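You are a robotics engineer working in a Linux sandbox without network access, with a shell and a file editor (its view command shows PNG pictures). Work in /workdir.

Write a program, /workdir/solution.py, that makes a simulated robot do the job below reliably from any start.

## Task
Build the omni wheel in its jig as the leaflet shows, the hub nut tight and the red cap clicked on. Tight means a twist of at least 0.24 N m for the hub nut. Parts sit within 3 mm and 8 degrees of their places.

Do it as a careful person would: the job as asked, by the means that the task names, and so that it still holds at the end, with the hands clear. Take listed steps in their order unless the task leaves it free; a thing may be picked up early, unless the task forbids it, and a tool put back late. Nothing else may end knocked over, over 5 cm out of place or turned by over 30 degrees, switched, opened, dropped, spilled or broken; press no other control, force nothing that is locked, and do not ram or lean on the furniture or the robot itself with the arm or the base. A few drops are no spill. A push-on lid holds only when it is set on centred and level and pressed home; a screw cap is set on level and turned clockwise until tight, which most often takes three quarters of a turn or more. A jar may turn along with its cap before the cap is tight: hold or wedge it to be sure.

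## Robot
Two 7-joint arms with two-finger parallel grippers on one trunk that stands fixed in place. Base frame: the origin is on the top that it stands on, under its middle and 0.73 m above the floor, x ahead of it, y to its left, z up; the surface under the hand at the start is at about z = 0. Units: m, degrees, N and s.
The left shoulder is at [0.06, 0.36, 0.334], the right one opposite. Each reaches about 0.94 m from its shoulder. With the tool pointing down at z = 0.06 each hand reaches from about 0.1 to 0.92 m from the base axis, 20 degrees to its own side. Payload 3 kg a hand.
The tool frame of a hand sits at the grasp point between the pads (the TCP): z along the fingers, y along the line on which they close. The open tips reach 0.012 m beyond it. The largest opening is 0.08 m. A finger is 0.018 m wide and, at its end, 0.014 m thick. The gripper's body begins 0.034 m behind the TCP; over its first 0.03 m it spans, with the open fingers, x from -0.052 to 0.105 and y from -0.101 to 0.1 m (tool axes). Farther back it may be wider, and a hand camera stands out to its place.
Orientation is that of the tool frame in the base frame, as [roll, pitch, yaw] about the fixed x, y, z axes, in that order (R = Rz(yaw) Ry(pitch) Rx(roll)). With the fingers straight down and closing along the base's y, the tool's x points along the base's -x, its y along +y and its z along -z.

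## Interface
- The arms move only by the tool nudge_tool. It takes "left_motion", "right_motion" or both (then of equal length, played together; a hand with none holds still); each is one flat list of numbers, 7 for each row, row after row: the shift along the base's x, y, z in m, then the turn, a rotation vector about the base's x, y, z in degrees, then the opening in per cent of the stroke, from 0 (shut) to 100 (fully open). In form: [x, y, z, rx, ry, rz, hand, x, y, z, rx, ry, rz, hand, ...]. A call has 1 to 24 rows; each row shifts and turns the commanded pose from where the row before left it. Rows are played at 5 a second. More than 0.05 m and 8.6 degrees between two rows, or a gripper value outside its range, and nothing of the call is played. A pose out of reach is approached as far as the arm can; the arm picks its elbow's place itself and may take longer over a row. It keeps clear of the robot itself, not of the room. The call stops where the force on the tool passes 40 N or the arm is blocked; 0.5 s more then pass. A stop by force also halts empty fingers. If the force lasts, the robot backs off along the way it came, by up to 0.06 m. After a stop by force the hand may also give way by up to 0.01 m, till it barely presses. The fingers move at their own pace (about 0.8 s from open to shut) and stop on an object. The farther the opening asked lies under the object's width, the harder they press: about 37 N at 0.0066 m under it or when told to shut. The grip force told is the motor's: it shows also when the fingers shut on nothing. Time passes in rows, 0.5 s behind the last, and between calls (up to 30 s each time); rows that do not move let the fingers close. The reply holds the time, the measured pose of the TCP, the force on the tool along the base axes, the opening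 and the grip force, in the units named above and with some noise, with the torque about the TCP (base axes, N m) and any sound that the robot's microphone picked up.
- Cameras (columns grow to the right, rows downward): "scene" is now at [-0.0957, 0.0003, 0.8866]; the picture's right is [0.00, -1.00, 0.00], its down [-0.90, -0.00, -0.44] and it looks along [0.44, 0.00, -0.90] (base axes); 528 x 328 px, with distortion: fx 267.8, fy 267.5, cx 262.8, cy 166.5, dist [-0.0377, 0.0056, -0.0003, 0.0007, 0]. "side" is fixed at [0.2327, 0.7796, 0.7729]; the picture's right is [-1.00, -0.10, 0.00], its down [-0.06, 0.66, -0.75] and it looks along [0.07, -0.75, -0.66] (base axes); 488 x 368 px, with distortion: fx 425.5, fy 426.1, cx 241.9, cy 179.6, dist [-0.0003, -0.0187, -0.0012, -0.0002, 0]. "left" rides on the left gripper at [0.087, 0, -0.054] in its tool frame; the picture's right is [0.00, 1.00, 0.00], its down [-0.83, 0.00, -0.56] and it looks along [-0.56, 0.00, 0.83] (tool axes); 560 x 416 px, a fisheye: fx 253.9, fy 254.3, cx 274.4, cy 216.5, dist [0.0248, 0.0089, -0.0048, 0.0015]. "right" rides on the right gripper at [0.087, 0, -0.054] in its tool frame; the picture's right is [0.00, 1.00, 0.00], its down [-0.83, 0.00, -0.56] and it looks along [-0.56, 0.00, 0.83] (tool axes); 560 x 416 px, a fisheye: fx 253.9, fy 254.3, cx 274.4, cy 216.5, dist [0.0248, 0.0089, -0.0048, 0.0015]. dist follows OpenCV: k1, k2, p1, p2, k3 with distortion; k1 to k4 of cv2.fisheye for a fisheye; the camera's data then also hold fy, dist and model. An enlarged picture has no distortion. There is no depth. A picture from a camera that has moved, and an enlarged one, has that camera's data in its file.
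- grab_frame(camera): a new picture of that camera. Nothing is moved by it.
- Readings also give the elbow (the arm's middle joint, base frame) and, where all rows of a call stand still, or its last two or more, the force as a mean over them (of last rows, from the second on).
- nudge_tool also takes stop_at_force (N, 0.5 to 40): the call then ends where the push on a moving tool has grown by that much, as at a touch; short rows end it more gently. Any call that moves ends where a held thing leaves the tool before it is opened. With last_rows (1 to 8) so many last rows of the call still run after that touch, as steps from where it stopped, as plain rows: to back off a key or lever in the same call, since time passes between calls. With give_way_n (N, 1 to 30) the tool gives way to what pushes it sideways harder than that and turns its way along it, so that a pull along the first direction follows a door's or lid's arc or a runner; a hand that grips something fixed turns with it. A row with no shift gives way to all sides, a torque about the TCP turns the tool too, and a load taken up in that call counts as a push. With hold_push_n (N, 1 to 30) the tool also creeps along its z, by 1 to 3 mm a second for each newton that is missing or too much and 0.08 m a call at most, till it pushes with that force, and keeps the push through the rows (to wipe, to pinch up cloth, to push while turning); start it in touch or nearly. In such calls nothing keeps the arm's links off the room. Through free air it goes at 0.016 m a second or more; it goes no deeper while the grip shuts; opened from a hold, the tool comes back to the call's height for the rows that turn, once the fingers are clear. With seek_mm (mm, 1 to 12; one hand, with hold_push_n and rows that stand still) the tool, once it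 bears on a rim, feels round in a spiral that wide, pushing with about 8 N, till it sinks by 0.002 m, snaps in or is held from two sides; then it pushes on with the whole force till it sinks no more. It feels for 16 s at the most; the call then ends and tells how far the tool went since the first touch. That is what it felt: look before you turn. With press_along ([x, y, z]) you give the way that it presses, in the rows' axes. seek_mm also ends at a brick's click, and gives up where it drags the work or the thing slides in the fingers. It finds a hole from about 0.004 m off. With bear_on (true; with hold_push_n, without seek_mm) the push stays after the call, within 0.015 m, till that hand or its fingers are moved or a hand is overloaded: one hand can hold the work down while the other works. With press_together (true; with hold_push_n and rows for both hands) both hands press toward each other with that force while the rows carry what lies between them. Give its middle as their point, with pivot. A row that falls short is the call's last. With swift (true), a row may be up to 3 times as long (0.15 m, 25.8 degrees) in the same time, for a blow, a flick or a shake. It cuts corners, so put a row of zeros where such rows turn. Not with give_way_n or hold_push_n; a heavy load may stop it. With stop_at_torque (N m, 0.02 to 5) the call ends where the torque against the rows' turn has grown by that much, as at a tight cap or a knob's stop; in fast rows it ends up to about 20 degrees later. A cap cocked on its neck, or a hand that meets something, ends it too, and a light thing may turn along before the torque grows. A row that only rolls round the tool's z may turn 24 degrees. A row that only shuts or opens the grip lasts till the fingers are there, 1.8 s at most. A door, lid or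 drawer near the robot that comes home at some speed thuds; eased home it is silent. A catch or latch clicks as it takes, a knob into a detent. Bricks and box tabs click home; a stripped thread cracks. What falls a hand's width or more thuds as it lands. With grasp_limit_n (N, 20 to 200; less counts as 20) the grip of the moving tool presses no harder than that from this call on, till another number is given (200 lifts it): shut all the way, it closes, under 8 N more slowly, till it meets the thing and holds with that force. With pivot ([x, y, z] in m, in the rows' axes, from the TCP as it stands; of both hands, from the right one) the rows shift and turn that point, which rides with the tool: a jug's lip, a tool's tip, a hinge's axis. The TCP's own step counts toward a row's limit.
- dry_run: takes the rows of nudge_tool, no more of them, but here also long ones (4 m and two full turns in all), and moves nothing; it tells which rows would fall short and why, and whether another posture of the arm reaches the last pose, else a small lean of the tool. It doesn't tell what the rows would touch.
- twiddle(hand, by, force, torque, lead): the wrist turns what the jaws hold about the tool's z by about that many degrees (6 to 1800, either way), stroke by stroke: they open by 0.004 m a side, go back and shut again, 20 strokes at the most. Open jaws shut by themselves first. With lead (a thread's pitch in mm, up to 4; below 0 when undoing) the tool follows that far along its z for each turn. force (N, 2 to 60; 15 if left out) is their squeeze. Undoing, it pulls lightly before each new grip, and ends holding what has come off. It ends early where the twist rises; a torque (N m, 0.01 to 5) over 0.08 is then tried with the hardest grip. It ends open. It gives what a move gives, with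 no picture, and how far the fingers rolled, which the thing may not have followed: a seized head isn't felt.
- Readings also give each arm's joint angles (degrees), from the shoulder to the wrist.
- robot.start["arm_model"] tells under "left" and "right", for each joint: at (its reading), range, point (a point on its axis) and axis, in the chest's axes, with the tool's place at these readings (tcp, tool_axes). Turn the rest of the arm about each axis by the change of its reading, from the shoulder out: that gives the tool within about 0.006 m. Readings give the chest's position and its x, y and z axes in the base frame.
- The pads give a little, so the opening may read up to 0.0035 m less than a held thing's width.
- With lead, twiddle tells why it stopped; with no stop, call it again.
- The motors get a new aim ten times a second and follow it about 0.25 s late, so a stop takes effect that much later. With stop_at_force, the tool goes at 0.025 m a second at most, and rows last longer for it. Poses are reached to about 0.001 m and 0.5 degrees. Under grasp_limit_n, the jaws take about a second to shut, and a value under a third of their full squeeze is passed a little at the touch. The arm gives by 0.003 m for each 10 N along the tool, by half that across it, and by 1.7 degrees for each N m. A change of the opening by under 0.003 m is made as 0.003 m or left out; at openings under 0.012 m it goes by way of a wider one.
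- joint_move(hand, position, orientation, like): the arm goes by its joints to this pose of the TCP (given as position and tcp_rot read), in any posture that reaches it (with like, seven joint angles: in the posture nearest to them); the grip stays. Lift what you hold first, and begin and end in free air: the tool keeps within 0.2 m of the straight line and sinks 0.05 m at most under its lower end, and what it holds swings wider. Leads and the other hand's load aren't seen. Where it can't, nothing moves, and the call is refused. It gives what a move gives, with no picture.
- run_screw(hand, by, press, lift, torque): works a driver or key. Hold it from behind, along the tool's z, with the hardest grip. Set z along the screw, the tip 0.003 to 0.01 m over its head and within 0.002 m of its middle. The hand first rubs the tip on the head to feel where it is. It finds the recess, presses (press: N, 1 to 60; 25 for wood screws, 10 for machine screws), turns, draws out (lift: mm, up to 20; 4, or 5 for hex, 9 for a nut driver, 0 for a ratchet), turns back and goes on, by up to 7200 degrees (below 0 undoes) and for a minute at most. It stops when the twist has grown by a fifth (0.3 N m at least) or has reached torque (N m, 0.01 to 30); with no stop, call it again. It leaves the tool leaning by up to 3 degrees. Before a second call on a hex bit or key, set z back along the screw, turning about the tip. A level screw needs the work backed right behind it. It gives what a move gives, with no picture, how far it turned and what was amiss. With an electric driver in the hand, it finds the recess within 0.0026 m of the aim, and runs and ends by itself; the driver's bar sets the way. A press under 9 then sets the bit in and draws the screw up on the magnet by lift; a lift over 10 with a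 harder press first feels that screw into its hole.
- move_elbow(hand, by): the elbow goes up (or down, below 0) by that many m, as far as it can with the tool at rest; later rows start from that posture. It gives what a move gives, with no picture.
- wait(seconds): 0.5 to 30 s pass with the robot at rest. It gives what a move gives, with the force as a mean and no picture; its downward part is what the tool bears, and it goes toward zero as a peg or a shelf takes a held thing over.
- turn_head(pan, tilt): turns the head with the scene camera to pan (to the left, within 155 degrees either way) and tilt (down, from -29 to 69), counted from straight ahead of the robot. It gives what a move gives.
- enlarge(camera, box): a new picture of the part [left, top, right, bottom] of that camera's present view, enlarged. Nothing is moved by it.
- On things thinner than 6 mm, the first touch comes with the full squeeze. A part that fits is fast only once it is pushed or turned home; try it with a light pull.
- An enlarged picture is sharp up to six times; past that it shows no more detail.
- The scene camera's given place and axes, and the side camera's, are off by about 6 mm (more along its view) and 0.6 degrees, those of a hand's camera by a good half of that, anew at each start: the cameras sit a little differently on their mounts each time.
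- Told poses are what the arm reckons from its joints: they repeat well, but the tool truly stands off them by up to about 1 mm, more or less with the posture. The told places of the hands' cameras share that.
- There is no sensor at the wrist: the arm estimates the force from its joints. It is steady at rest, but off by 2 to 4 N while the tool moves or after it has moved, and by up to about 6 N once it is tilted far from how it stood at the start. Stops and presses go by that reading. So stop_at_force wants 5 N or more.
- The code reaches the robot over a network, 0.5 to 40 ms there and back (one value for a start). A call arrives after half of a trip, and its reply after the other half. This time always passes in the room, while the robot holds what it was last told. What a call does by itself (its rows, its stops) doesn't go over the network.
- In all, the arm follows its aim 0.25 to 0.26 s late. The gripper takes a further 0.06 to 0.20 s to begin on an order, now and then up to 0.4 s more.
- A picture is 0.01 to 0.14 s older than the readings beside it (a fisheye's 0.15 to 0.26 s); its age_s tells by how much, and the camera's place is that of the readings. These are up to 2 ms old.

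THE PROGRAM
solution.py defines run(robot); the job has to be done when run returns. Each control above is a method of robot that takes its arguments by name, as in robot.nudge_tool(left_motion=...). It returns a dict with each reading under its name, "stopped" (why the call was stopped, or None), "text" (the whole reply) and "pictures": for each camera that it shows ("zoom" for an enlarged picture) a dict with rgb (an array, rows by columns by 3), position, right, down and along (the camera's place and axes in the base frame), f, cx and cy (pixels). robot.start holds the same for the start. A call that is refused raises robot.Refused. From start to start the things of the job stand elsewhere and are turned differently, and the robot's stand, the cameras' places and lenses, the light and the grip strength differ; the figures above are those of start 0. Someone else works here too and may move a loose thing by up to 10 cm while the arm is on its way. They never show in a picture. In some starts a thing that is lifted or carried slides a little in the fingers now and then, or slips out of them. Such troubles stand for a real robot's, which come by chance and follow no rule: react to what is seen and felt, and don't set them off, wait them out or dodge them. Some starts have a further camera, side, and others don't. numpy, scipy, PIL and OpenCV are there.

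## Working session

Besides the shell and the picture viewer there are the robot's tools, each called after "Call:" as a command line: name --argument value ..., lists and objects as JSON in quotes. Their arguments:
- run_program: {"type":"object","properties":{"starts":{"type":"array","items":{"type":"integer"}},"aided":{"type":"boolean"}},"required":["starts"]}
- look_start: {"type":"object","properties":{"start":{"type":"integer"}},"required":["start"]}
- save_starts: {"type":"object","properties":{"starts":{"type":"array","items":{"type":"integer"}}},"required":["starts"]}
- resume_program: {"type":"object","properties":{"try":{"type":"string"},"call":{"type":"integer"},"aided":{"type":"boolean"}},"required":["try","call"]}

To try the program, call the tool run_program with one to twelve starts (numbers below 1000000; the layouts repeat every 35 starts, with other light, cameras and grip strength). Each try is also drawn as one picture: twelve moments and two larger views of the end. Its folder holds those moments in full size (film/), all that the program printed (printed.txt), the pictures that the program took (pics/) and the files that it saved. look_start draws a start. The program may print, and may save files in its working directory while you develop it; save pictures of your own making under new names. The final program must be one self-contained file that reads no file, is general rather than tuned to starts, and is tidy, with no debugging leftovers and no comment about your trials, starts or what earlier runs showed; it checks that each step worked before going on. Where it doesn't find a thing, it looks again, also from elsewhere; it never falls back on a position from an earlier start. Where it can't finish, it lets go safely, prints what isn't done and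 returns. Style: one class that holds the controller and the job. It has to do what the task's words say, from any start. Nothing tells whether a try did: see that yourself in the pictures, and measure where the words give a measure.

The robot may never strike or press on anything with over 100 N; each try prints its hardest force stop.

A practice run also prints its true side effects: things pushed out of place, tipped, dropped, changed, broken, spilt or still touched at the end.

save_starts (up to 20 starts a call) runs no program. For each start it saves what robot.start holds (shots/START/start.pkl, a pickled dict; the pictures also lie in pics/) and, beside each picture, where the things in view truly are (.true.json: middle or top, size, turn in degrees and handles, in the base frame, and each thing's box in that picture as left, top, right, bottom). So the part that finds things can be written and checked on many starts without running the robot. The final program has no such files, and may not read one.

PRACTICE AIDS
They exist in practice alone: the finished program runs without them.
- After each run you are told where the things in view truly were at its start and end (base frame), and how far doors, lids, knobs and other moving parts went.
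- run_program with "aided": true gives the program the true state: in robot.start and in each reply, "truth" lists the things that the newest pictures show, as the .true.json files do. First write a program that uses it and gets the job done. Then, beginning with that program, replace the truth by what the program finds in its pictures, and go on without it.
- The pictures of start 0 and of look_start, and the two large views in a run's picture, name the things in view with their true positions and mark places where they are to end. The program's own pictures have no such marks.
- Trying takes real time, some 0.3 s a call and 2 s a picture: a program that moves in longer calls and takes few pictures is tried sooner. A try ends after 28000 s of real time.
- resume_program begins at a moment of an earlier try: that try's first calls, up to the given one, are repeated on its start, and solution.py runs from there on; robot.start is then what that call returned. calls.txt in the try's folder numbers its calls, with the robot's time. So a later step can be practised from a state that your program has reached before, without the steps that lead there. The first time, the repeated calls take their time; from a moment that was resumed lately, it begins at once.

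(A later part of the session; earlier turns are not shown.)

```bash
cd /workdir && cat src/d_arm.py; grep -A70 'STEP nut' runs/042_start321/log.txt | cut -c1-330
```

```text
# ------------------------------------------------------------------ the arms

MIRROR = {"left": np.array([1, -1, 1.0]), "right": np.ones(3)}
SHOULDER = np.array([0.06, -0.36, 0.334])
UPPER_ARM = np.array([0.0825, 0, 0.316])
FOREARM = np.array([-0.0825, 0, 0.384])
WRIST = np.array([-0.088, 0, 0.207])
LOWEST = np.array([-164, -99, -164, 6, -164, -33, -209.0])
HIGHEST = np.array([164, 99, 164, 174, 164, 179, 119.0])
PARKED = np.array([0, -45, 0, 125, 0, 100, 0.0])
DOWN = pose(pitch=180)
FINGERTIPS = np.array(list(itertools.product((-9, 9), (-0.5, 0.5), [12])))  # x and z in mm, y in gaps

# Balls that fill each link, as x, y, z and radius from the joint before it.
UPPER_BALLS = np.array([(0, -0.07, 0, 0.06), (0, 0, 0, 0.06), (0, 0.07, 0, 0.06),
                        (0, 0, 0.07, 0.058), (0, 0, 0.14, 0.058), (0, 0, 0.21, 0.058)])
FOREARM_BALLS = np.array([(0, -0.055, 0, 0.058), (0, 0, 0, 0.058), (0, 0.055, 0, 0.058),
                          (-0.0825, 0, 0.08, 0.058), (-0.0825, 0, 0.14, 0.058), (-0.0825, 0, 0.2, 0.06),
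                          (-0.0825, 0, 0.27, 0.065), (-0.0825, 0, 0.33, 0.065)])
WRIST_BALLS = np.array([(0, -0.07, 0, 0.05), (0, 0, 0, 0.052), (0, 0.07, 0, 0.05),
                        (-0.088, 0, -0.035, 0.046), (-0.088, 0, 0.02, 0.048), (-0.088, 0, 0.075, 0.048)])
RADII = np.concatenate([UPPER_BALLS, FOREARM_BALLS, WRIST_BALLS])[:, 3]
UPPER, OUTER, FAR = slice(0, 6), slice(6, None), slice(13, None)


def forward(hand, joints):
    """The tool's poses and the centres of the arm's balls for postures."""
    q, mirror = np.moveaxis(np.asarray(joints, float), -1, 0), MIRROR[hand]
    lifted = spin(2, q[0]) @ spin(1, q[1])
    upper = lifted @ spin(2, q[2])
    fore = upper @ spin(1, q[3])
    last = fore @ spin(2, q[4]) @ spin(1, q[5])
    elbow = SHOULDER + upper @ UPPER_ARM
    wrist = elbow + fore @ FOREARM
    tool = np.zeros(q[0].shape + (4, 4))
    tool[..., :3, :3] = last @ spin(2, q[6]) * mirror * mirror[:, None]
    tool[..., :3, 3], tool[..., 3, 3] = (wrist + last @ WRIST) * mirror, 1
    balls = [origin[..., None, :] + local[:, :3] @ np.swapaxes(axes, -1, -2) for origin, axes, local in
             ((SHOULDER, lifted, UPPER_BALLS), (elbow, fore, FOREARM_BALLS), (wrist, last, WRIST_BALLS))]
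    return tool, np.concatenate(balls, -2) * mirror


def solve_arm(hand, tool, q7):
    """The four postures that reach a pose for each angle of the last joint (NaN where there is none)."""
    mirror = MIRROR[hand]
    last = tool[:3, :3] * mirror * mirror[:, None] @ spin(2, -q7)
    reach = tool[:3, 3] * mirror - last @ WRIST - SHOULDER
    a, b = np.linalg.norm(UPPER_ARM), np.linalg.norm(FOREARM)
    bend = np.arctan2(UPPER_ARM[0], UPPER_ARM[2]) - np.arctan2(FOREARM[0], FOREARM[2])
    found = []
    with np.errstate(invalid="ignore"):
        q4 = np.degrees(np.arccos(((reach**2).sum(1) - a * a - b * b) / (2 * a * b)) + bend)
        in_fore, in_last = UPPER_ARM @ spin(1, q4) + FOREARM, np.einsum("nji,nj->ni", last, reach)
        for flip in (1, -1):
            x = flip * np.sqrt(in_fore[:, 0] ** 2 - in_last[:, 1] ** 2)
            q5 = np.degrees(np.arctan2(-in_last[:, 1] / in_fore[:, 0], x / in_fore[:, 0]))
            q6 = (np.degrees(np.arctan2(x, in_fore[:, 2]) - np.arctan2(in_last[:, 0], in_last[:, 2])) + 90) % 360 - 90
            upper = last @ spin(1, -q6) @ spin(2, -q5) @ spin(1, -q4)
            for lean in (1, -1):
                q1 = np.degrees(np.arctan2(lean * upper[:, 1, 2], lean * upper[:, 0, 2]))
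                q2 = lean * np.degrees(np.arccos(upper[:, 2, 2]))
                q3 = np.degrees(np.arctan2(lean * upper[:, 2, 1], -lean * upper[:, 2, 0]))
                found.append(np.stack([q1, q2, q3, q4, q5, q6, q7], 1))
    return np.array(found)


def postures(hand, tool):
    """The postures within the joints' ranges that reach a pose, among them those with the elbow upright."""
    pitch = 3.0
    q7 = np.arange(LOWEST[6], HIGHEST[6], pitch)
    swept = solve_arm(hand, tool, q7)
    aside = np.sin(swept[::2, :, 1] * DEG) * np.sin(swept[::2, :, 2] * DEG)
    flip, k = np.nonzero(aside[:, :-1] * aside[:, 1:] < 0)
    upright = solve_arm(hand, tool, q7[k] + pitch * aside[flip, k] / (aside[flip, k] - aside[flip, k + 1]))
    found = np.concatenate([swept, upright], 1).reshape(-1, 7)
    return found[((found > LOWEST) & (found < HIGHEST)).all(1)]


def posture_above(hand, joints, height):
    """The posture nearest to this one that has the tool higher by so much, or else the same."""
    choice = postures(hand, raised(forward(hand, joints)[0], height)) if height > 0.01 else ()
    return choice[np.abs(choice - joints).sum(1).argmin()] if len(choice) else joints


def hand_balls():
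    """Balls that fill the hand and its camera, in the tool's frame."""
    palm = [(0, y, z, r) for z, r, half in ((-54, 21, 80), (-78, 26, 74)) for y in np.linspace(-half, half, 9)]
    box = [(-40, y, z, 13) for y in (-11, 11) for z in (-55, -72)]
    camera = [(x, y, z, 11) for x, z in ((80, -46), (95, -56), (93, -76), (76, -66)) for y in (-6, 6)]
    strut = [(60, 0, -88, 12), (40, 0, -105, 14)]
    return np.array(palm + box + camera + strut) * MM


def finger_balls(gap):
    finger = ((-3, 7, 5, 7), (3, 7, 5, 7), (0, 8, -5, 9), (0, 12, -16, 11), (0, 15, -27, 12))
    return np.array([(x, side * (gap / 2 / MM + y), z, r) for side in (1, -1) for x, y, z, r in finger]) * MM


def from_segment(points, a, b):
    a, b = np.array(a), np.array(b)
    share = np.clip((points - a) @ (b - a) / ((b - a) @ (b - a)), 0, 1)
    return np.linalg.norm(points - a - share[..., None] * (b - a), axis=-1)


def from_trunk(points):
    """The distance from the robot's fixed parts: the arms' feet and columns, and the mast."""
    x, y, z = points[..., 0], np.abs(points[..., 1]), points[..., 2]
    return np.min([outside(np.hypot(x - np.clip(x, -0.05, 0.063), y - 0.354) - 0.1, z - 0.15),
                   outside(np.hypot(x - 0.06, y - 0.36) - 0.069, z - 0.334),
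                   outside(np.hypot(x, y) - 0.052, z - 0.06),
                   outside(np.abs(x + 0.02) - 0.09, y - 0.03, np.abs(z - 0.1) - 0.025),
                   from_segment(points, (0, 0, 0.1), (-0.1, 0, 0.9)) - 0.022], 0)


def between_balls(centres, radii, other_centres, other_radii):
    gaps = np.linalg.norm(centres[..., :, None, :] - other_centres[..., None, :, :], axis=-1)
    return (gaps - radii[:, None] - other_radii).min((-1, -2))


def awkwardness(joints):
    """How poor postures are: near a joint's end, the elbow swung aside, or the wrist turned over."""
    room = np.minimum(joints - LOWEST, HIGHEST - joints)
    return ((np.maximum(0, 1 - room / [25, 15, 25, 9, 12, 12, 25]) ** 2).sum(-1) * 6
            + (joints[..., 2] / 50) ** 2 + np.abs(joints[..., 4]) / 60 + (joints[..., 0] / 110) ** 4)
 527.6 STEP nut
 527.6 pick nut right (188.3 -346.8 28.3 | -180.0 -64.0 -134.4) [27.7 9.9 0.1 163.9 -17.1 69.9 -2] 12.62
 540.2      dry run: right hand would fall short: row 1, 2, 3, 4, 5 (row 1: the arm would meet the robot's body; short by 0.006 m and 0.0 degrees; no clear posture reaches the last pose from here; it does with the tool turned by [-9.0, 21.0, -19.0] degrees about the base axes)
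 540.2 pick nut right (188.4 -353.8 28.3 | 180.0 -64.0 135.6) [-23.3 9.4 0.1 165.1 20.3 69.2 2.1] 12.93
 547.9      dry run: right hand would fall short: row 1, 2, 3, 4, 5 (row 1: the arm would meet the robot's body; short by 0.006 m and 0.0 degrees; no clear posture reaches the last pose from here; it does with the tool turned by [-9.0, 9.0, 27.0] degrees about the base axes)
 547.9 pick nut left (184.8 -350.3 16.4 | -180.0 20.0 0.6) [52.9 57.7 32.1 77.3 -9.1 55.9 -101] 13.66
 555.6      via left (337.5 -245.8 112.2 | -161.1 13.3 36.3)
 564.3      dry run: left hand would fall short: row 6 (row 6: the arm would meet the robot's body; short by 0.019 m and 0.0 degrees; no clear posture reaches the last pose from here; it does with the tool turned by [-10.0, 10.0, 4.0] degrees about the base axes)
 564.3 pick nut left (184.8 -350.3 16.4 | -180.0 20.0 15.6) [49.9 56 34.2 83.6 -10.6 47.4 -86] 14.00
 571.1      dry run: left hand would fall short: row 6 (row 6: the arm would meet the robot's body; short by 0.02 m and 0.0 degrees; no clear posture reaches the last pose from here; it does with the tool turned by [-4.0, 14.0, 0.0] degrees about the base axes)
 571.1 pick nut left (188.3 -346.8 28.3 | -180.0 -64.0 -134.4) [55.8 48.3 18.2 95.9 83 44.6 43] 14.08
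 571.1      via left (523.6 -112.2 313.9 | -138.6 -1.1 149.9)
 580.4      dry run: left hand would fall short: row 1, 2, 3, 4, 5 (row 1: the arm would meet the robot's body; short by 0.006 m and 0.0 degrees; no clear posture reaches the last pose from here; it does with the tool turned by [-9.0, 21.0, -19.0] degrees about the base axes)
 580.4 pick nut left (184.8 -350.3 16.4 | 180.0 20.0 30.6) [52.3 52.2 30 89.3 -5.9 38.5 -74] 14.62
 580.4      via left (304.8 -328.4 219.4 | -134.0 1.6 120.3)
 587.5      refused left [39.9 43 28.5 84.4 32.4 58.1 -17.2] [51.4 40 31.1 89.9 -0.2 48.7 -74] it found no way there; nothing moved
 587.5      via left (184.8 -350.3 220.0 | 180.0 20.0 30.6)
 589.6      refused left [50.9 38.3 31.9 89 -0.1 51.4 -73.5] [51.4 40 31.1 89.9 -0.2 48.7 -74] it found no way there; nothing moved
 589.6      via left (184.8 -350.3 220.0 | 180.0 20.0 30.6)
 590.4      refused left [50.9 38.4 31.9 89 -0.1 51.4 -73.3] [51.4 40 31.1 89.9 -0.2 48.7 -74] it found no way there; nothing moved
 590.4      via left (184.8 -350.4 221.0 | -179.9 19.9 30.5)
 591.1      refused left [50.9 38.3 31.9 89 -0.1 51.5 -73.3] [51.4 40 31.1 89.9 -0.2 48.7 -74] it found no way there; nothing moved
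 591.1      via left (184.8 -350.3 220.0 | -179.9 19.9 30.7)
 591.9      refused left [50.9 38.4 31.9 89 -0.1 51.4 -73.3] [51.4 40 31.1 89.9 -0.2 48.7 -74] it found no way there; nothing moved
 591.9      via left (184.7 -350.0 220.8 | -179.7 19.8 30.7)
 592.7      refused left [50.9 38.4 31.9 89 -0.1 51.4 -73.3] [51.4 40 31.1 89.9 -0.2 48.7 -74] it found no way there; nothing moved
 592.7      via left (184.7 -350.0 220.8 | -179.7 19.8 30.7)
 593.5      refused left [50.9 38.4 31.9 89 -0.1 51.4 -73.3] [51.4 40 31.1 89.9 -0.2 48.7 -74] it found no way there; nothing moved
 593.5      via left (184.8 -350.3 220.0 | 180.0 20.0 30.6)
 594.4      refused left [50.9 38.4 31.9 89 -0.1 51.4 -73.3] [51.4 40 31.1 89.9 -0.2 48.7 -74] it found no way there; nothing moved
 594.4      via left (184.7 -350.2 219.9 | -179.7 19.9 30.7) (184.8 -350.3 220.0 | 180.0 20.0 30.6)
 595.9      refused left [50.9 38.4 31.9 89 -0.1 51.4 -73.3] [51.4 40 31.1 89.9 -0.2 48.7 -74] it found no way there; nothing moved
 595.9      NO WAY left [50.9 38.4 31.9 89 -0.1 51.4 -73.3] [51.4 40 31.1 89.9 -0.2 48.7 -74]
 595.9 pick nut left (184.8 -350.3 16.4 | -180.0 20.0 -14.4) [53.8 61.3 34 70.2 -13.4 64.7 -113] 14.29
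 602.5      dry run: left hand would fall short: row 6 (row 6: the arm would meet the robot's body; short by 0.02 m and 0.0 degrees; no clear posture reaches the last pose from here; it does with the tool turned by [-7.0, 13.0, 4.0] degrees about the base axes)
 602.5 pick nut left (184.8 -350.3 16.4 | -180.0 20.0 -29.4) [55.7 65 35.3 62.6 -17.8 73.1 -125.4] 14.61
 608.6      dry run: left hand would fall short: row 2, 3, 4, 5, 6, 7 (row 2: the arm would meet the other arm; short by 0.005 m and 0.0 degrees; no clear posture reaches the last pose from here; it does with the tool turned by [-25.0, 14.0, 10.0] degrees about the base axes)
 608.6 pick nut right (187.3 -346.0 28.3 | -180.0 -64.0 -119.4) [35.1 8.7 1 166.4 -23.7 68.5 -2] 15.00
 608.6      via left (314.9 300.4 283.2 | -131.3 -40.8 91.9)
 625.1      dry run: right hand would fall short: row 1, 2, 3, 4, 5 (row 1: the arm would meet the robot's body; short by 0.006 m and 0.0 degrees; no clear posture reaches the last pose from here)
 625.1 pick nut left (184.8 -350.3 16.8 | -180.0 -45.0 -134.4) [38.9 56.8 43.4 99.4 24 18.8 85] 15.25
 638.6      dry run: left hand would fall short: row 2, 3, 4, 5, 6, 7 (row 2: the arm would meet the robot's body; short by 0.004 m and 0.0 degrees; no clear posture reaches the last pose from here)
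 638.6 pick nut right (187.4 -354.6 28.3 | 180.0 -64.0 120.6) [-22.9 8.1 -8.2 167.9 28.1 68.1 1] 15.61
 651.9      dry run: right hand would fall short: row 1, 2, 3, 4, 5 (row 1: the arm would meet the robot's body; short by 0.006 m and 0.0 degrees; no clear posture reaches the last pose from here)
 651.9 pick nut right (184.8 -350.3 16.2 | -180.0 -56.0 -134.4) [25.3 5.9 0.1 169 -19.1 60.8 -2] 15.68
 659.9      dry run: right hand would fall short: row 2, 3, 4, 5, 6, 7 (row 2: the arm would meet the robot's body; short by 0.005 m and 0.0 degrees; no clear posture reaches the last pose from here; it does with the tool turned by [12.0, 12.0, -25.0] degrees about the base axes)
 659.9 pick nut right (184.8 -350.3 16.2 | 180.0 -56.0 135.6) [-20.6 5.3 0.2 170.1 22.8 60.2 2.2] 16.57
 668.1      dry run: right hand would fall short: row 2, 3, 4, 5, 6, 7 (row 2: the arm would meet the robot's body; short by 0.005 m and 0.0 degrees; no clear posture reaches the last pose from here; it does with the tool turned by [-12.0, 12.0, 25.0] degrees about the base axes)
 668.1 pick nut left (184.8 -350.3 16.2 | -180.0 -56.0 -134.4) [51.4 50.7 26.8 95.4 68.9 33.1 52] 16.60
 681.6      dry run: left hand would fall short: row 2, 3, 4, 5, 6 (row 2: the arm would meet the robot's body; short by 0.01 m and 0.0 degrees; no clear posture reaches the last pose from here)
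 681.6 pick nut left (187.3 -346.0 28.3 | -180.0 -64.0 -119.4) [61.4 44.7 14.8 100.3 106.6 36.6 34] 16.26
 689.4      dry run: left hand would fall short: row 1, 2, 3, 4, 5 (row 1: the arm would meet the robot's body; short by 0.006 m and 0.0 degrees; no clear posture reaches the last pose from here)
 689.4 pick nut right (184.8 -350.3 16.4 | -180.0 20.0 0.6) [40 19.7 -44.7 161.6 -153.6 -27 -32] 17.28
 700.4      via right (578.1 -406.9 400.0 | -132.4 -16.6 -114.9)
 707.2      dry run: right hand would fall short: row 1, 2 (row 1: the arm would meet the robot's body; short by 0.004 m and 0.0 degrees; no clear posture reaches the last pose from here; it does with the tool turned by [-20.0, 21.0, 7.0] degrees about the base axes)
 707.2 pick nut right (184.8 -350.3 16.4 | -180.0 20.0 -29.4) [8.8 15.6 -25.8 162.9 -153.7 -25.1 -14] 17.17
 707.2      refused right [49 12.6 -51.5 162.1 -163.4 -31.1 -20.1] [11.5 8.3 -25.7 163.3 -162.5 -29.8 -2] it found no way there; nothing moved
 707.2      via right (221.9 -239.2 114.4 | -168.0 7.1 19.3)
 714.2      refused right [51.4 5.4 -37.6 159.7 -148.6 -28 -34.2] [11.5 8.3 -25.7 163.3 -162.5 -29.8 -2] it found no way there; nothing moved
 714.2      via right (280.3 -316.5 105.9 | -172.1 3.2 -16.1)
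 715.8      refused right [17.3 4.3 -23.9 158.5 -151.5 -21.7 -17.2] [11.5 8.3 -25.7 163.3 -162.5 -29.8 -2] it found no way there; nothing moved
 715.8      via right (348.5 -346.9 142.6 | -173.1 -13.8 -8.0)
< truncated lines 187-298 >
...ft [51.6 38.1 31 89.1 0.9 51.2 -74] [51.4 40 31.1 89.9 -0.2 48.7 -74] it found no way there; nothing moved
1164.6      via left (185.3 -350.1 220.6 | -179.9 20.0 30.6)
1165.4      refused left [51.5 38 31 89.1 0.9 51.3 -74] [51.4 40 31.1 89.9 -0.2 48.7 -74] it found no way there; nothing moved
1165.4      NO WAY left [51.5 38 31 89.1 0.9 51.3 -74] [51.4 40 31.1 89.9 -0.2 48.7 -74]
1165.4 pick nut left (184.8 -350.3 16.4 | -180.0 20.0 -14.4) [53.8 61.3 34 70.2 -13.4 64.7 -113] 14.29
1171.7      dry run: left hand would fall short: row 6 (row 6: the arm would meet the robot's body; short by 0.019 m and 0.0 degrees; no clear posture reaches the last pose from here; it does with the tool turned by [-7.0, 13.0, 4.0] degrees about the base axes)
1171.7 pick nut left (184.8 -350.3 16.4 | -180.0 20.0 -29.4) [55.7 65 35.3 62.6 -17.8 73.1 -125.4] 14.62
1177.4      dry run: left hand would fall short: row 2, 3, 4, 5, 6, 7 (row 2: the arm would meet the other arm; short by 0.005 m and 0.0 degrees; no clear posture reaches the last pose from here; it does with the tool turned by [-25.0, 14.0, 10.0] degrees about the base axes)
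1177.4 pick nut right (187.3 -346.0 28.3 | -180.0 -64.0 -119.4) [35.1 8.7 1 166.4 -23.7 68.5 -2] 15.00
1177.4      via left (185.4 -350.1 220.9 | -179.9 20.0 30.7) (184.2 -350.3 220.9 | -179.9 20.0 30.6) (457.4 273.1 293.6 | -135.2 -37.3 64.9)
1194.4      dry run: right hand would fall short: row 1, 2, 3, 4, 5 (row 1: the arm would meet the robot's body; short by 0.006 m and 0.0 degrees; no clear posture reaches the last pose from here)
1194.4 pick nut left (184.8 -350.3 16.8 | -180.0 -45.0 -134.4) [38.9 56.8 43.4 99.4 24 18.8 85] 15.25
1207.0      dry run: left hand would fall short: row 2, 3, 4, 5, 6, 7 (row 2: the arm would meet the robot's body; short by 0.004 m and 0.0 degrees; no clear posture reaches the last pose from here)
1207.0 pick nut right (187.4 -354.6 28.3 | 180.0 -64.0 120.6) [-22.9 8.1 -8.2 167.9 28.1 68.1 1] 15.61
1220.4      dry run: right hand would fall short: row 1, 2, 3, 4, 5 (row 1: the arm would meet the robot's body; short by 0.006 m and 0.0 degrees; no clear posture reaches the last pose from here)
1220.4 pick nut right (184.8 -350.3 16.2 | -180.0 -56.0 -134.4) [25.3 5.9 0.1 169 -19.1 60.8 -2] 15.69
1228.1      dry run: right hand would fall short: row 2, 3, 4, 5, 6, 7 (row 2: the arm would meet the robot's body; short by 0.005 m and 0.0 degrees; no clear posture reaches the last pose from here; it does with the tool turned by [12.0, 12.0, -25.0] degrees about the base axes)
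1228.1 pick nut right (184.8 -350.3 16.2 | 180.0 -56.0 135.6) [-20.6 5.3 0.2 170.1 22.8 60.2 2.2] 16.57
1235.7      dry run: right hand would fall short: row 2, 3, 4, 5, 6, 7 (row 2: the arm would meet the robot's body; short by 0.005 m and 0.0 degrees; no clear posture reaches the last pose from here; it does with the tool turned by [-12.0, 12.0, 25.0] degrees about the base axes)
1235.7 pick nut left (184.8 -350.3 16.2 | -180.0 -56.0 -134.4) [51.4 50.7 26.8 95.4 68.9 33.1 52] 16.60
1249.0      dry run: left hand would fall short: row 2, 3, 4, 5, 6 (row 2: the arm would meet the robot's body; short by 0.01 m and 0.0 degrees; no clear posture reaches the last pose from here)
1249.0 pick nut left (187.3 -346.0 28.3 | -180.0 -64.0 -119.4) [61.4 44.7 14.8 100.3 106.6 36.6 34] 16.26
1255.7      dry run: left hand would fall short: row 1, 2, 3, 4, 5 (row 1: the arm would meet the robot's body; short by 0.006 m and 0.0 degrees; no clear posture reaches the last pose from here)
1255.7 pick nut right (184.8 -350.3 16.4 | -180.0 20.0 0.6) [40 19.7 -44.7 161.6 -153.6 -27 -32] 17.28
1272.1      dry run: right hand would fall short: row 1, 2 (row 1: the arm would meet the robot's body; short by 0.004 m and 0.0 degrees; no clear posture reaches the last pose from here; it does with the tool turned by [-20.0, 21.0, 7.0] degrees about the base axes)
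1272.1 pick nut right (184.8 -350.3 16.4 | -180.0 20.0 -29.4) [8.8 15.6 -25.8 162.9 -153.7 -25.1 -14] 17.17
1272.1      refused right [49 12.5 -51.3 162 -163.5 -31.1 -19.7] [11.5 8.3 -25.7 163.3 -162.5 -29.8 -2] it found no way there; nothing moved
1272.1      via right (247.1 -287.1 124.2 | -171.0 6.3 7.6)
1278.8      refused right [37 2.1 -32.6 158.6 -159.2 -28.1 -22.1] [11.5 8.3 -25.7 163.3 -162.5 -29.8 -2] it found no way there; nothing moved
1278.8      via right (375.1 -427.1 127.6 | -171.7 -18.4 -34.6) (234.2 -405.7 77.0 | 179.1 15.5 -45.2)
1280.4      other posture right [11.4 -1.1 -31.3 153.6 -159 -8 -7] [21.7 -1.3 -40.7 153.3 -161.9 -8.1 -3.2]
1281.7      refused right [6.6 17.9 -36.3 156.4 -149.6 -27.8 -14] [11.5 8.3 -25.7 163.3 -162.5 -29.8 -2] it found no way there; nothing moved
1281.7      via right (211.1 -372.0 110.0 | 179.9 18.2 -37.4)
1282.8      refused right [17.3 9.4 -38.2 160.2 -159.5 -31.6 -3.3] [11.5 8.3 -25.7 163.3 -162.5 -29.8 -2] it found no way there; nothing moved
1282.8      via right (228.3 -459.4 86.5 | 171.5 9.2 -80.7)
1284.0      refused right [4.7 17.2 -43.8 154.3 -154.8 -28.5 17.2] [11.5 8.3 -25.7 163.3 -162.5 -29.8 -2] it found no way there; nothing moved
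1284.0      via right (213.6 -396.2 110.0 | 174.8 16.1 -55.8)
1285.0      refused right [13.5 9.5 -38.7 158.9 -162.4 -31.6 12.6] [11.5 8.3 -25.7 163.3 -162.5 -29.8 -2] it found no way there; nothing moved
1285.0      via right (211.1 -371.9 110.0 | 179.9 18.0 -37.4)
1286.2      refused right [13 8.7 -33.4 160.2 -161 -31.2 -1.6] [11.5 8.3 -25.7 163.3 -162.5 -29.8 -2] it found no way there; nothing moved
1286.2      via right (213.9 -395.2 110.6 | 174.6 16.0 -55.5) (308.4 -446.1 118.5 | -170.1 -5.8 -57.7) (281.3 -428.0 78.9 | -177.2 -9.2 -39.9)
1289.6      refused right [11.3 3 -36.3 162.6 -158.3 -5.7 -6.8] [11.5 8.3 -25.7 163.3 -162.5 -29.8 -2] it found no way there; nothing moved
--
1375.8 STEP nut
1375.8 pick nut right (188.3 -346.8 28.3 | -180.0 -64.0 -134.4) [27.8 9.9 -0 163.9 -17 69.9 -2] 12.62
1382.7      dry run: right hand would fall short: row 1, 2, 3, 4, 5 (row 1: the arm would meet the robot's body; short by 0.006 m and 0.0 degrees; no clear posture reaches the last pose from here; it does with the tool turned by [-9.0, 21.0, -19.0] degrees about the base axes)
1382.7 pick nut right (188.4 -353.8 28.3 | 180.0 -64.0 135.6) [-23.3 9.4 0.1 165.1 20.3 69.2 2.1] 12.93
1390.0      dry run: right hand would fall short: row 1, 2, 3, 4, 5 (row 1: the arm would meet the robot's body; short by 0.006 m and 0.0 degrees; no clear posture reaches the last pose from here; it does with the tool turned by [-9.0, 9.0, 27.0] degrees about the base axes)
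1390.0 pick nut left (184.8 -350.3 16.4 | -180.0 20.0 0.6) [52.9 57.7 32.1 77.3 -9.1 55.9 -101] 13.66
1397.1      via left (469.6 5.8 247.8 | -152.8 -4.1 76.1)
1404.3      dry run: left hand would fall short: row 6 (row 6: the arm would meet the robot's body; short by 0.019 m and 0.0 degrees; no clear posture reaches the last pose from here; it does with the tool turned by [-10.0, 10.0, 4.0] degrees about the base axes)
1404.3 pick nut left (184.8 -350.3 16.4 | -180.0 20.0 15.6) [49.9 56 34.2 83.6 -10.6 47.4 -86] 14.02
1409.8      dry run: left hand would fall short: row 6 (row 6: the arm would meet the robot's body; short by 0.02 m and 0.0 degrees; no clear posture reaches the last pose from here; it does with the tool turned by [-4.0, 14.0, 0.0] degrees about the base axes)
1409.8 pick nut left (188.3 -346.8 28.3 | -180.0 -64.0 -134.4) [55.8 48.3 18.2 95.9 83 44.6 43] 14.08
1409.8      via left (487.3 -143.2 338.8 | -135.2 -32.2 176.9)
1419.9      dry run: left hand would fall short: row 1, 2, 3, 4, 5 (row 1: the arm would meet the robot's body; short by 0.006 m and 0.0 degrees; no clear posture reaches the last pose from here; it does with the tool turned by [-9.0, 21.0, -19.0] degrees about the base axes)
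1419.9 pick nut left (184.8 -350.3 16.4 | 180.0 20.0 30.6) [52.3 52.2 30 89.3 -5.9 38.5 -74] 14.62
1419.9      via left (237.6 -234.1 173.1 | -153.9 6.0 107.4)
1427.7      refused left [35.1 27.8 35.4 114.5 17 40.5 -20.2] [51.4 40 31.1 89.9 -0.2 48.7 -74] it found no way there; nothing moved
1427.7      via left (184.8 -350.3 220.0 | 180.0 20.0 30.6)
1429.8      refused left [50.5 38.4 32.4 89.3 -0.4 51.1 -73.3] [51.4 40 31.1 89.9 -0.2 48.7 -74] it found no way there; nothing moved
1429.8      via left (184.5 -350.2 220.0 | -180.0 20.0 30.6)
1430.5      refused left [50.5 38.4 32.4 89.4 -0.4 51 -73.2] [51.4 40 31.1 89.9 -0.2 48.7 -74] it found no way there; nothing moved
1430.5      via left (184.8 -350.3 220.0 | 180.0 20.0 30.6)
1431.3      refused left [50.5 38.4 32.4 89.4 -0.4 51 -73.2] [51.4 40 31.1 89.9 -0.2 48.7 -74] it found no way there; nothing moved
1431.3      via left (184.1 -349.9 219.8 | -179.9 20.0 30.5)
1432.1      refused left [50.5 38.3 32.4 89.4 -0.4 51 -73.1] [51.4 40 31.1 89.9 -0.2 48.7 -74] it found no way there; nothing moved
1432.1      via left (183.8 -349.7 219.2 | -179.9 20.0 30.6)
1432.9      refused left [50.5 38.4 32.4 89.5 -0.4 50.9 -73.1] [51.4 40 31.1 89.9 -0.2 48.7 -74] it found no way there; nothing moved
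1432.9      via left (183.9 -349.9 220.3 | -180.0 19.9 30.7)
1433.7      refused left [50.5 38.3 32.4 89.5 -0.4 51 -73.1] [51.4 40 31.1 89.9 -0.2 48.7 -74] it found no way there; nothing moved
1433.7      via left (184.8 -350.3 220.0 | 180.0 20.0 30.6) (184.2 -350.0 220.0 | -179.9 20.0 30.7)
1435.2      refused left [50.5 38.4 32.4 89.4 -0.4 51 -73.2] [51.4 40 31.1 89.9 -0.2 48.7 -74] it found no way there; nothing moved
1435.2      via left (183.5 -349.3 219.5 | -179.9 19.9 30.7)
1436.0      refused left [50.5 38.3 32.4 89.5 -0.4 50.9 -73.1] [51.4 40 31.1 89.9 -0.2 48.7 -74] it found no way there; nothing moved
1436.0      NO WAY left [50.5 38.3 32.4 89.5 -0.4 50.9 -73.1] [51.4 40 31.1 89.9 -0.2 48.7 -74]
1436.0 pick nut left (184.8 -350.3 16.4 | -180.0 20.0 -14.4) [53.8 61.3 34 70.2 -13.4 64.7 -113] 14.29
1442.3      dry run: left hand would fall short: row 6 (row 6: the arm would meet the robot's body; short by 0.02 m and 0.0 degrees; no clear posture reaches the last pose from here; it does with the tool turned by [-7.0, 13.0, 4.0] degrees about the base axes)
1442.3 pick nut left (184.8 -350.3 16.4 | -180.0 20.0 -29.4) [55.7 65 35.3 62.6 -17.8 73.1 -125.4] 14.61
1448.1      dry run: left hand would fall short: row 2, 3, 4, 5, 6, 7 (row 2: the arm would meet the other arm; short by 0.005 m and 0.0 degrees; no clear posture reaches the last pose from here; it does with the tool turned by [-25.0, 14.0, 10.0] degrees about the base axes)
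1448.1 pick nut right (187.3 -346.0 28.3 | -180.0 -64.0 -119.4) [35.1 8.7 1 166.4 -23.7 68.5 -2] 15.00
1448.1      via left (360.7 -129.1 166.2 | -141.0 10.4 39.8)
1463.2      dry run: right hand would fall short: row 1, 2, 3, 4, 5 (row 1: the arm would meet the robot's body; short by 0.006 m and 0.0 degrees; no clear posture reaches the last pose from here)
1463.2 pick nut left (184.8 -350.3 16.8 | -180.0 -45.0 -134.4) [38.9 56.8 43.4 99.4 24 18.8 85] 15.25
1478.7      dry run: left hand would fall short: row 2, 3, 4, 5, 6, 7 (row 2: the arm would meet the robot's body; short by 0.004 m and 0.0 degrees; no clear posture reaches the last pose from here)
1478.7 pick nut right (187.4 -354.6 28.3 | 180.0 -64.0 120.6) [-22.9 8.1 -8.2 167.9 28.1 68.1 1] 15.61
1492.0      dry run: right hand would fall short: row 1, 2, 3, 4, 5 (row 1: the arm would meet the robot's body; short by 0.006 m and 0.0 degrees; no clear posture reaches the last pose from here)
1492.0 pick nut right (184.8 -350.3 16.2 | -180.0 -56.0 -134.4) [25.3 5.9 0.1 169 -19.1 60.8 -2] 15.68
1500.0      dry run: right hand would fall short: row 2, 3, 4, 5, 6, 7 (row 2: the arm would meet the robot's body; short by 0.005 m and 0.0 degrees; no clear posture reaches the last pose from here; it does with the tool turned by [12.0, 12.0, -25.0] degrees about the base axes)
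1500.0 pick nut right (184.8 -350.3 16.2 | 180.0 -56.0 135.6) [-20.6 5.3 0.2 170.1 22.8 60.2 2.2] 16.57
1508.0      dry run: right hand would fall short: row 2, 3, 4, 5, 6, 7 (row 2: the arm would meet the robot's body; short by 0.005 m and 0.0 degrees; no clear posture reaches the last pose from here; it does with the tool turned by [-12.0, 12.0, 25.0] degrees about the base axes)
1508.0 pick nut left (184.8 -350.3 16.2 | -180.0 -56.0 -134.4) [51.4 50.7 26.8 95.4 68.9 33.1 52] 16.60
1521.0      dry run: left hand would fall short: row 2, 3, 4, 5, 6 (row 2: the arm would meet the robot's body; short by 0.01 m and 0.0 degrees; no clear posture reaches the last pose from here)
1521.0 pick nut left (187.3 -346.0 28.3 | -180.0 -64.0 -119.4) [61.4 44.7 14.8 100.3 106.6 36.6 34] 16.26
1528.0      dry run: left hand would fall short: row 1, 2, 3, 4, 5 (row 1: the arm would meet the robot's body; short by 0.006 m and 0.0 degrees; no clear posture reaches the last pose from here)
1528.0 pick nut right (184.8 -350.3 16.4 | -180.0 20.0 0.6) [40 19.7 -44.7 161.6 -153.6 -27 -32] 17.28
1544.8      dry run: right hand would fall short: row 1, 2 (row 1: the arm would meet the robot's body; short by 0.004 m and 0.0 degrees; no clear posture reaches the last pose from here; it does with the tool turned by [-20.0, 21.0, 7.0] degrees about the base axes)
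1544.8 pick nut right (184.8 -350.3 16.4 | -180.0 20.0 -29.4) [8.8 15.6 -25.8 162.9 -153.7 -25.1 -14] 17.17
1544.8      refused right [48.6 12.2 -50.7 162 -164.1 -31 -18.7] [11.5 8.3 -25.7 163.3 -162.5 -29.8 -2] it found no way there; nothing moved
1544.8      via right (308.8 -269.0 170.4 | -160.3 19.8 -76.6)
1544.8      refused right [48.6 12.2 -50.7 162 -164.1 -31 -18.7] [26.5 -13.5 -43.4 169 -125.3 -21.2 11.7] it found no way there; nothing moved
1544.8      via right (438.4 -400.8 64.9 | -162.3 -9.6 -94.0)
1552.2      refused right [16.5 16.5 -28.8 145.9 -129 -1 31.7] [11.5 8.3 -25.7 163.3 -162.5 -29.8 -2] it found no way there; nothing moved
1552.2      via right (383.2 -308.6 78.9 | -164.8 -3.1 -83.5)
1553.2      refused right [20.7 8.4 -22.9 154.7 -128.4 -2.9 30.3] [11.5 8.3 -25.7 163.3 -162.5 -29.8 -2] it found no way there; nothing moved
1553.2      via right (295.0 -348.2 122.5 | -171.1 7.0 -32.4)
1555.0      refused right [22.5 5 -39 155.7 -149.4 -28 -11.7] [11.5 8.3 -25.7 163.3 -162.5 -29.8 -2] it found no way there; nothing moved
1555.0      via right (208.8 -329.1 124.8 | -171.2 13.0 -25.9)
1556.0      refused right [23.1 -1.7 -38.3 166.2 -158.2 -28 -8.7] [11.5 8.3 -25.7 163.3 -162.5 -29.8 -2] it found no way there; nothing moved
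1556.0      via right (267.0 -360.9 112.5 | -167.3 4.8 -68.3)
1557.2      refused right [15.2 -6.7 -44 169.3 -143.1 -13.5 4.2] [11.5 8.3 -25.7 163.3 -162.5 -29.8 -2] it found no way there; nothing moved
1557.2      via right (208.5 -329.0 125.0 | -171.2 13.0 -25.8)
1558.4      refused right [20.3 -1.4 -35.8 166.1 -157.6 -28.1 -9.5] [11.5 8.3 -25.7 163.3 -162.5 -29.8 -2] it found no way there; nothing moved
1558.4      via right (236.4 -361.4 73.6 | -178.4 -5.1 -13.2)
```

```bash
cd /workdir && sed -n 258,278p src/f_job.py; sed -n 520,720p src/f_job.py | grep -v '#DBG'
```

```text
    def reach(self, hand, tool, lift=0.0, gap=STROKE, near=()):
        """The best posture from which a hand can go straight down by lift to a pose, or None."""
        if any(hand == other and is_within(tool, place, spread(*[10] * 6)) for other, place in self.barred):
            return None
        if tool[2, 2] > -0.1 or carry(tool, FINGERTIPS * (MM, gap, MM))[:, 2].min() < -1.5 * MM:
            return None
        ends = []
        for place in (tool, raised(tool, lift)):
            choice = postures(hand, place)
            choice = choice[awkwardness(choice) < 9]
            if not len(choice):
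                return None
            clear = self.clearance(hand, choice, gap, near)
            cost = awkwardness(choice) + 2 * (np.maximum(0, 1 - clear / (15 * MM)) ** 2).sum(1)
            ends.append((choice, np.where((clear > (-14 * MM, 0)).all(1), cost, np.inf)))
        (low, low_cost), (high, high_cost) = ends
        change = np.abs(low[:, None] - high).max(2)
        cost = (low_cost[:, None] + high_cost) / 2 + (change / 35) ** 3 + np.abs(high - self.joints(hand)).sum(1) / 500
        best = np.unravel_index(cost.argmin(), cost.shape)
        return Record(hand=hand, tool=tool, joints=high[best[1]], cost=cost[best]) if cost[best] < 15 else None

            raise RuntimeError(f"no hand reaches the {parts[0].name}")
        parts[0].misses, parts[0].pose = parts[0].misses + [parts[0].pose] * 2, None
        return None

    def best_shift(self, step, rollers):
        """The small shift of the rack, if any, after which its rollers are easiest to reach."""
        rack = self.things["rack"]
        start, rim = rack.pose, carry(rack.pose, rack.shape.points * (1, 1, 0.2))
        others = [thing for thing in self.known() if thing is not rack and thing.slot is None]
        options = []
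        for shift in RACK_SHIFT * spin(2, np.arange(0, 360, 30))[..., 0]:
            swept = np.vstack([rim + share * shift for share in (0.4, 0.7, 1)])
            if room_at(swept, others).min() > 4 * MM and from_trunk(swept).min() > from_trunk(rim).min(initial=0.01):
                self.put(rack, pose(*shift) @ start)
                cost = sum(least_cost(self.ways_for(step, [roller])) for roller in rollers)
                options.append(Record(shift=pose(*shift), cost=cost))
        self.put(rack, start)
        return cheapest(options).shift if options else None

    def shift_rack(self, step, rollers):
        """Takes the rack by its inner rails and draws it a little aside, once at the most."""
        rack = self.things["rack"]
        for _ in range(4):
            ways = [self.way_to_part(hand, rack, grip) for hand in HANDS for grip in rack.movers]
            shift, way = self.best_shift(step, rollers), cheapest(ways)
            if shift is None or way is None:
                return
            if self.grasp(way) is not None:
                held = inverse(self.tool(way.hand)) @ rack.pose
                self.glide(way.hand, shift @ self.arms[way.hand].aim, 4 * MM, stop_at_force=15)
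                self.put(rack, self.tool(way.hand) @ held)
                self.rack_may_move, self.barred = False, []
                self.set_fingers(way.hand, way.grip.opening)
                self.rise(way.hand, HOVER)
                return

    def measure_at_rest(self, hand, thing, prior, across, turn):
        """Measures a thing that may be so many millimetres and degrees off its place on the table.
        One that has fallen may be farther off, and may lie aslant on something."""
        span, sigma = (across, 0, 0, turn), (max(across, 4), 0.5, 0.1, max(turn, 4))
        if thing.astray:
            span, sigma = (max(across, 10), 5, 12, turn + 4), (max(across, 10), 3, 10, turn + 4)
        return self.measure(hand, thing, prior, table_spread(prior, *span), table_spread(prior, *sigma))

    def tell_rest(self, hand, part, seen):
        """The likeliest of a sighting of a round part and the other ways in which that may lie there."""
        x, y, _ = carry(part.pose, part.shape.middle)
        z, others = max(carry(part.pose, part.shape.points)[:, 2].min(), 0), self.blockers(hand, part.name)
        sightings = [seen]
        for rest in part.rests:
            shape, turn = joined([(part.shape, rest)], 360), 0 if is_level(rest) else 15
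            for yaw in range(0, 360, 2 * turn or 360):
                sightings.append(fit(seen.picture, shape, pose(x, y, z, yaw), spread(12, 12, 0, 0, 0, turn),
                                     spread(12, 12, 0.5, 0, 0, turn), others))
                sightings[-1].pose = sightings[-1].pose @ rest
        return max(sightings, key=lambda sighting: sighting.evidence)

    def spot(self, hand, part):
        """Measures a part from above, after the rack if it lies there; tells whether it is there."""
        doubt = 12, 8
        for thing in ([] if part.slot is None else [self.things["rack"]]) + [part]:
            seen = self.measure_at_rest(hand, thing, thing.pose, *doubt)
            if (thing.astray or thing.misses) and not thing.shape.period:
                seen = self.tell_rest(hand, thing, seen)
            if seen.score < 0.45:
                thing.misses.append(thing.pose)
                if len(thing.misses) > 1:
                    thing.slot = None
                if thing.slot is None:
                    self.search_again(thing)
                else:
                    thing.astray = True
                return False
            self.put(thing, seen.pose)
            thing.belief, doubt = 1.0, (2, 2)
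        return True

    def grasp(self, way):
        """Shuts the fingers on a thing; returns its pose, or None if they are not on it."""
        hand, part, grip = way.hand, way.part, way.grip
        if not self.travel(way):
            return None
        self.set_fingers(hand, grip.opening)
        if not self.spot(hand, part):
            return None
        place = nearest_likeness(part.shape, part.pose, way.tool @ inverse(grip.pose))
        tool = place @ grip.pose
        if not self.reach(hand, tool, HOVER, grip.opening, self.touching(part, place)):
            return None
        self.glide(hand, raised(tool, HOVER))
        if not (self.can_glide(hand, tool) and self.glide(hand, tool, stop_at_force=9)):
            self.barred.append((hand, tool))
            self.glide(hand, raised(tool, HOVER))
            return None
        seen = self.measure_at_rest(hand, part, place, 4, 4)
        if seen.score > 0.4:
            centred = seen.pose @ grip.pose
            centred[2, 3] = centred[2, 3] if part.astray else tool[2, 3]
            if not is_within(centred, self.tool(hand), spread(1, 0.7, 3, 4, 4, 1.5)):
                self.glide(hand, centred, stop_at_force=9)
            self.set_fingers(hand, 0)
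            if -4.5 * MM < self.gap(hand) - grip.width < 2.5 * MM:
                return place
            self.set_fingers(hand, grip.opening)
        self.glide(hand, raised(tool, HOVER))
        return None

    def pick(self, way):
        """Takes a part from the table; tells whether it is in the hand."""
        hand, part, place = way.hand, way.part, self.grasp(way)
        if place is not None:
            self.arms[hand].load = Record(part=part, grip=way.grip, pose=inverse(way.grip.pose), gap=self.gap(hand),
                                          origin=place, slot=part.slot)
            part.pose, part.slot, part.astray, part.misses = None, None, False, []
            self.rise(hand, 10 * MM, 3 * MM)
            self.rise(hand, HOVER - 10 * MM)
        return self.check_load(hand)



    def check_load(self, hand):
        """Tells whether the hand still holds a part; if that fell, notes where it should have landed."""
        arm, load = self.arms[hand], self.arms[hand].load
        if load is not None and self.gap(hand) < load.gap - 6 * MM:
            part, place = load.part, self.tool(hand) @ load.pose
            is_back = apart(place, load.origin) < 0.015
            part.pose, part.slot = (load.origin, load.slot) if is_back else (self.landing(part, place), None)
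            part.astray, part.belief, arm.load = True, NO_BELIEF, None
        return arm.load is not None

    def landing(self, part, place):
        """Where a part comes to rest, on the table or on another thing, if it sinks from a place."""
        lowest = pose(*place[:2, 3], 0, yaw_of(place)) @ part.rests[0]
        for height in np.arange(0.12, 0, -2 * MM):
            if len(self.touching(part, raised(lowest, height))) > 1:
                return raised(lowest, height)
        return lowest

    def free_places(self, part, near):
        """Where a part may be laid, the best first, as poses and slots: the rack's empty slots for a
        roller, and places among the things on the table where it would lie clear of all."""
        for slot in SLOTS * (part.name in ROLLERS):
            if not any(thing.slot is slot for thing in self.things.values()):
                yield self.things["rack"].pose @ slot, slot
        x, y = np.meshgrid(np.arange(0.16, 0.62, 0.02), np.arange(-0.5, 0.51, 0.02))
        spots = np.stack([x.ravel(), y.ravel(), 0 * x.ravel()], 1)
        room = room_at(spots, [thing for thing in self.known() if thing is not part])
        elbow_room = np.minimum(from_trunk(spots), room_at(spots, [self.things["leaflet"]]))
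        radii = [np.hypot(*carry(rest, part.shape.points)[:, :2].T).max() for rest in part.rests]
        merit = np.minimum(room, elbow_room - 0.05).clip(max=radii[0] + 0.05)
        order = np.argsort(0.08 * np.linalg.norm(spots - near, axis=1) - merit)
        for k, (rest, radius) in itertools.product(np.r_[order[::2], order[1::2]], zip(part.rests, radii)):
            if min(room[k], elbow_room[k]) - 0.008 > radius < cv2.pointPolygonTest(self.table, spots[k, :2], True):
                for yaw in (0, 45) if is_upright(rest) else self.random.uniform(0, 360, 2):
                    yield pose(*spots[k, :2], 0, yaw) @ rest, None

    def way_to_free_place(self, hand, part, held_by):
        """A way to lay a part where it can be taken with a proper grip, or else stood up; None if there is none."""
```

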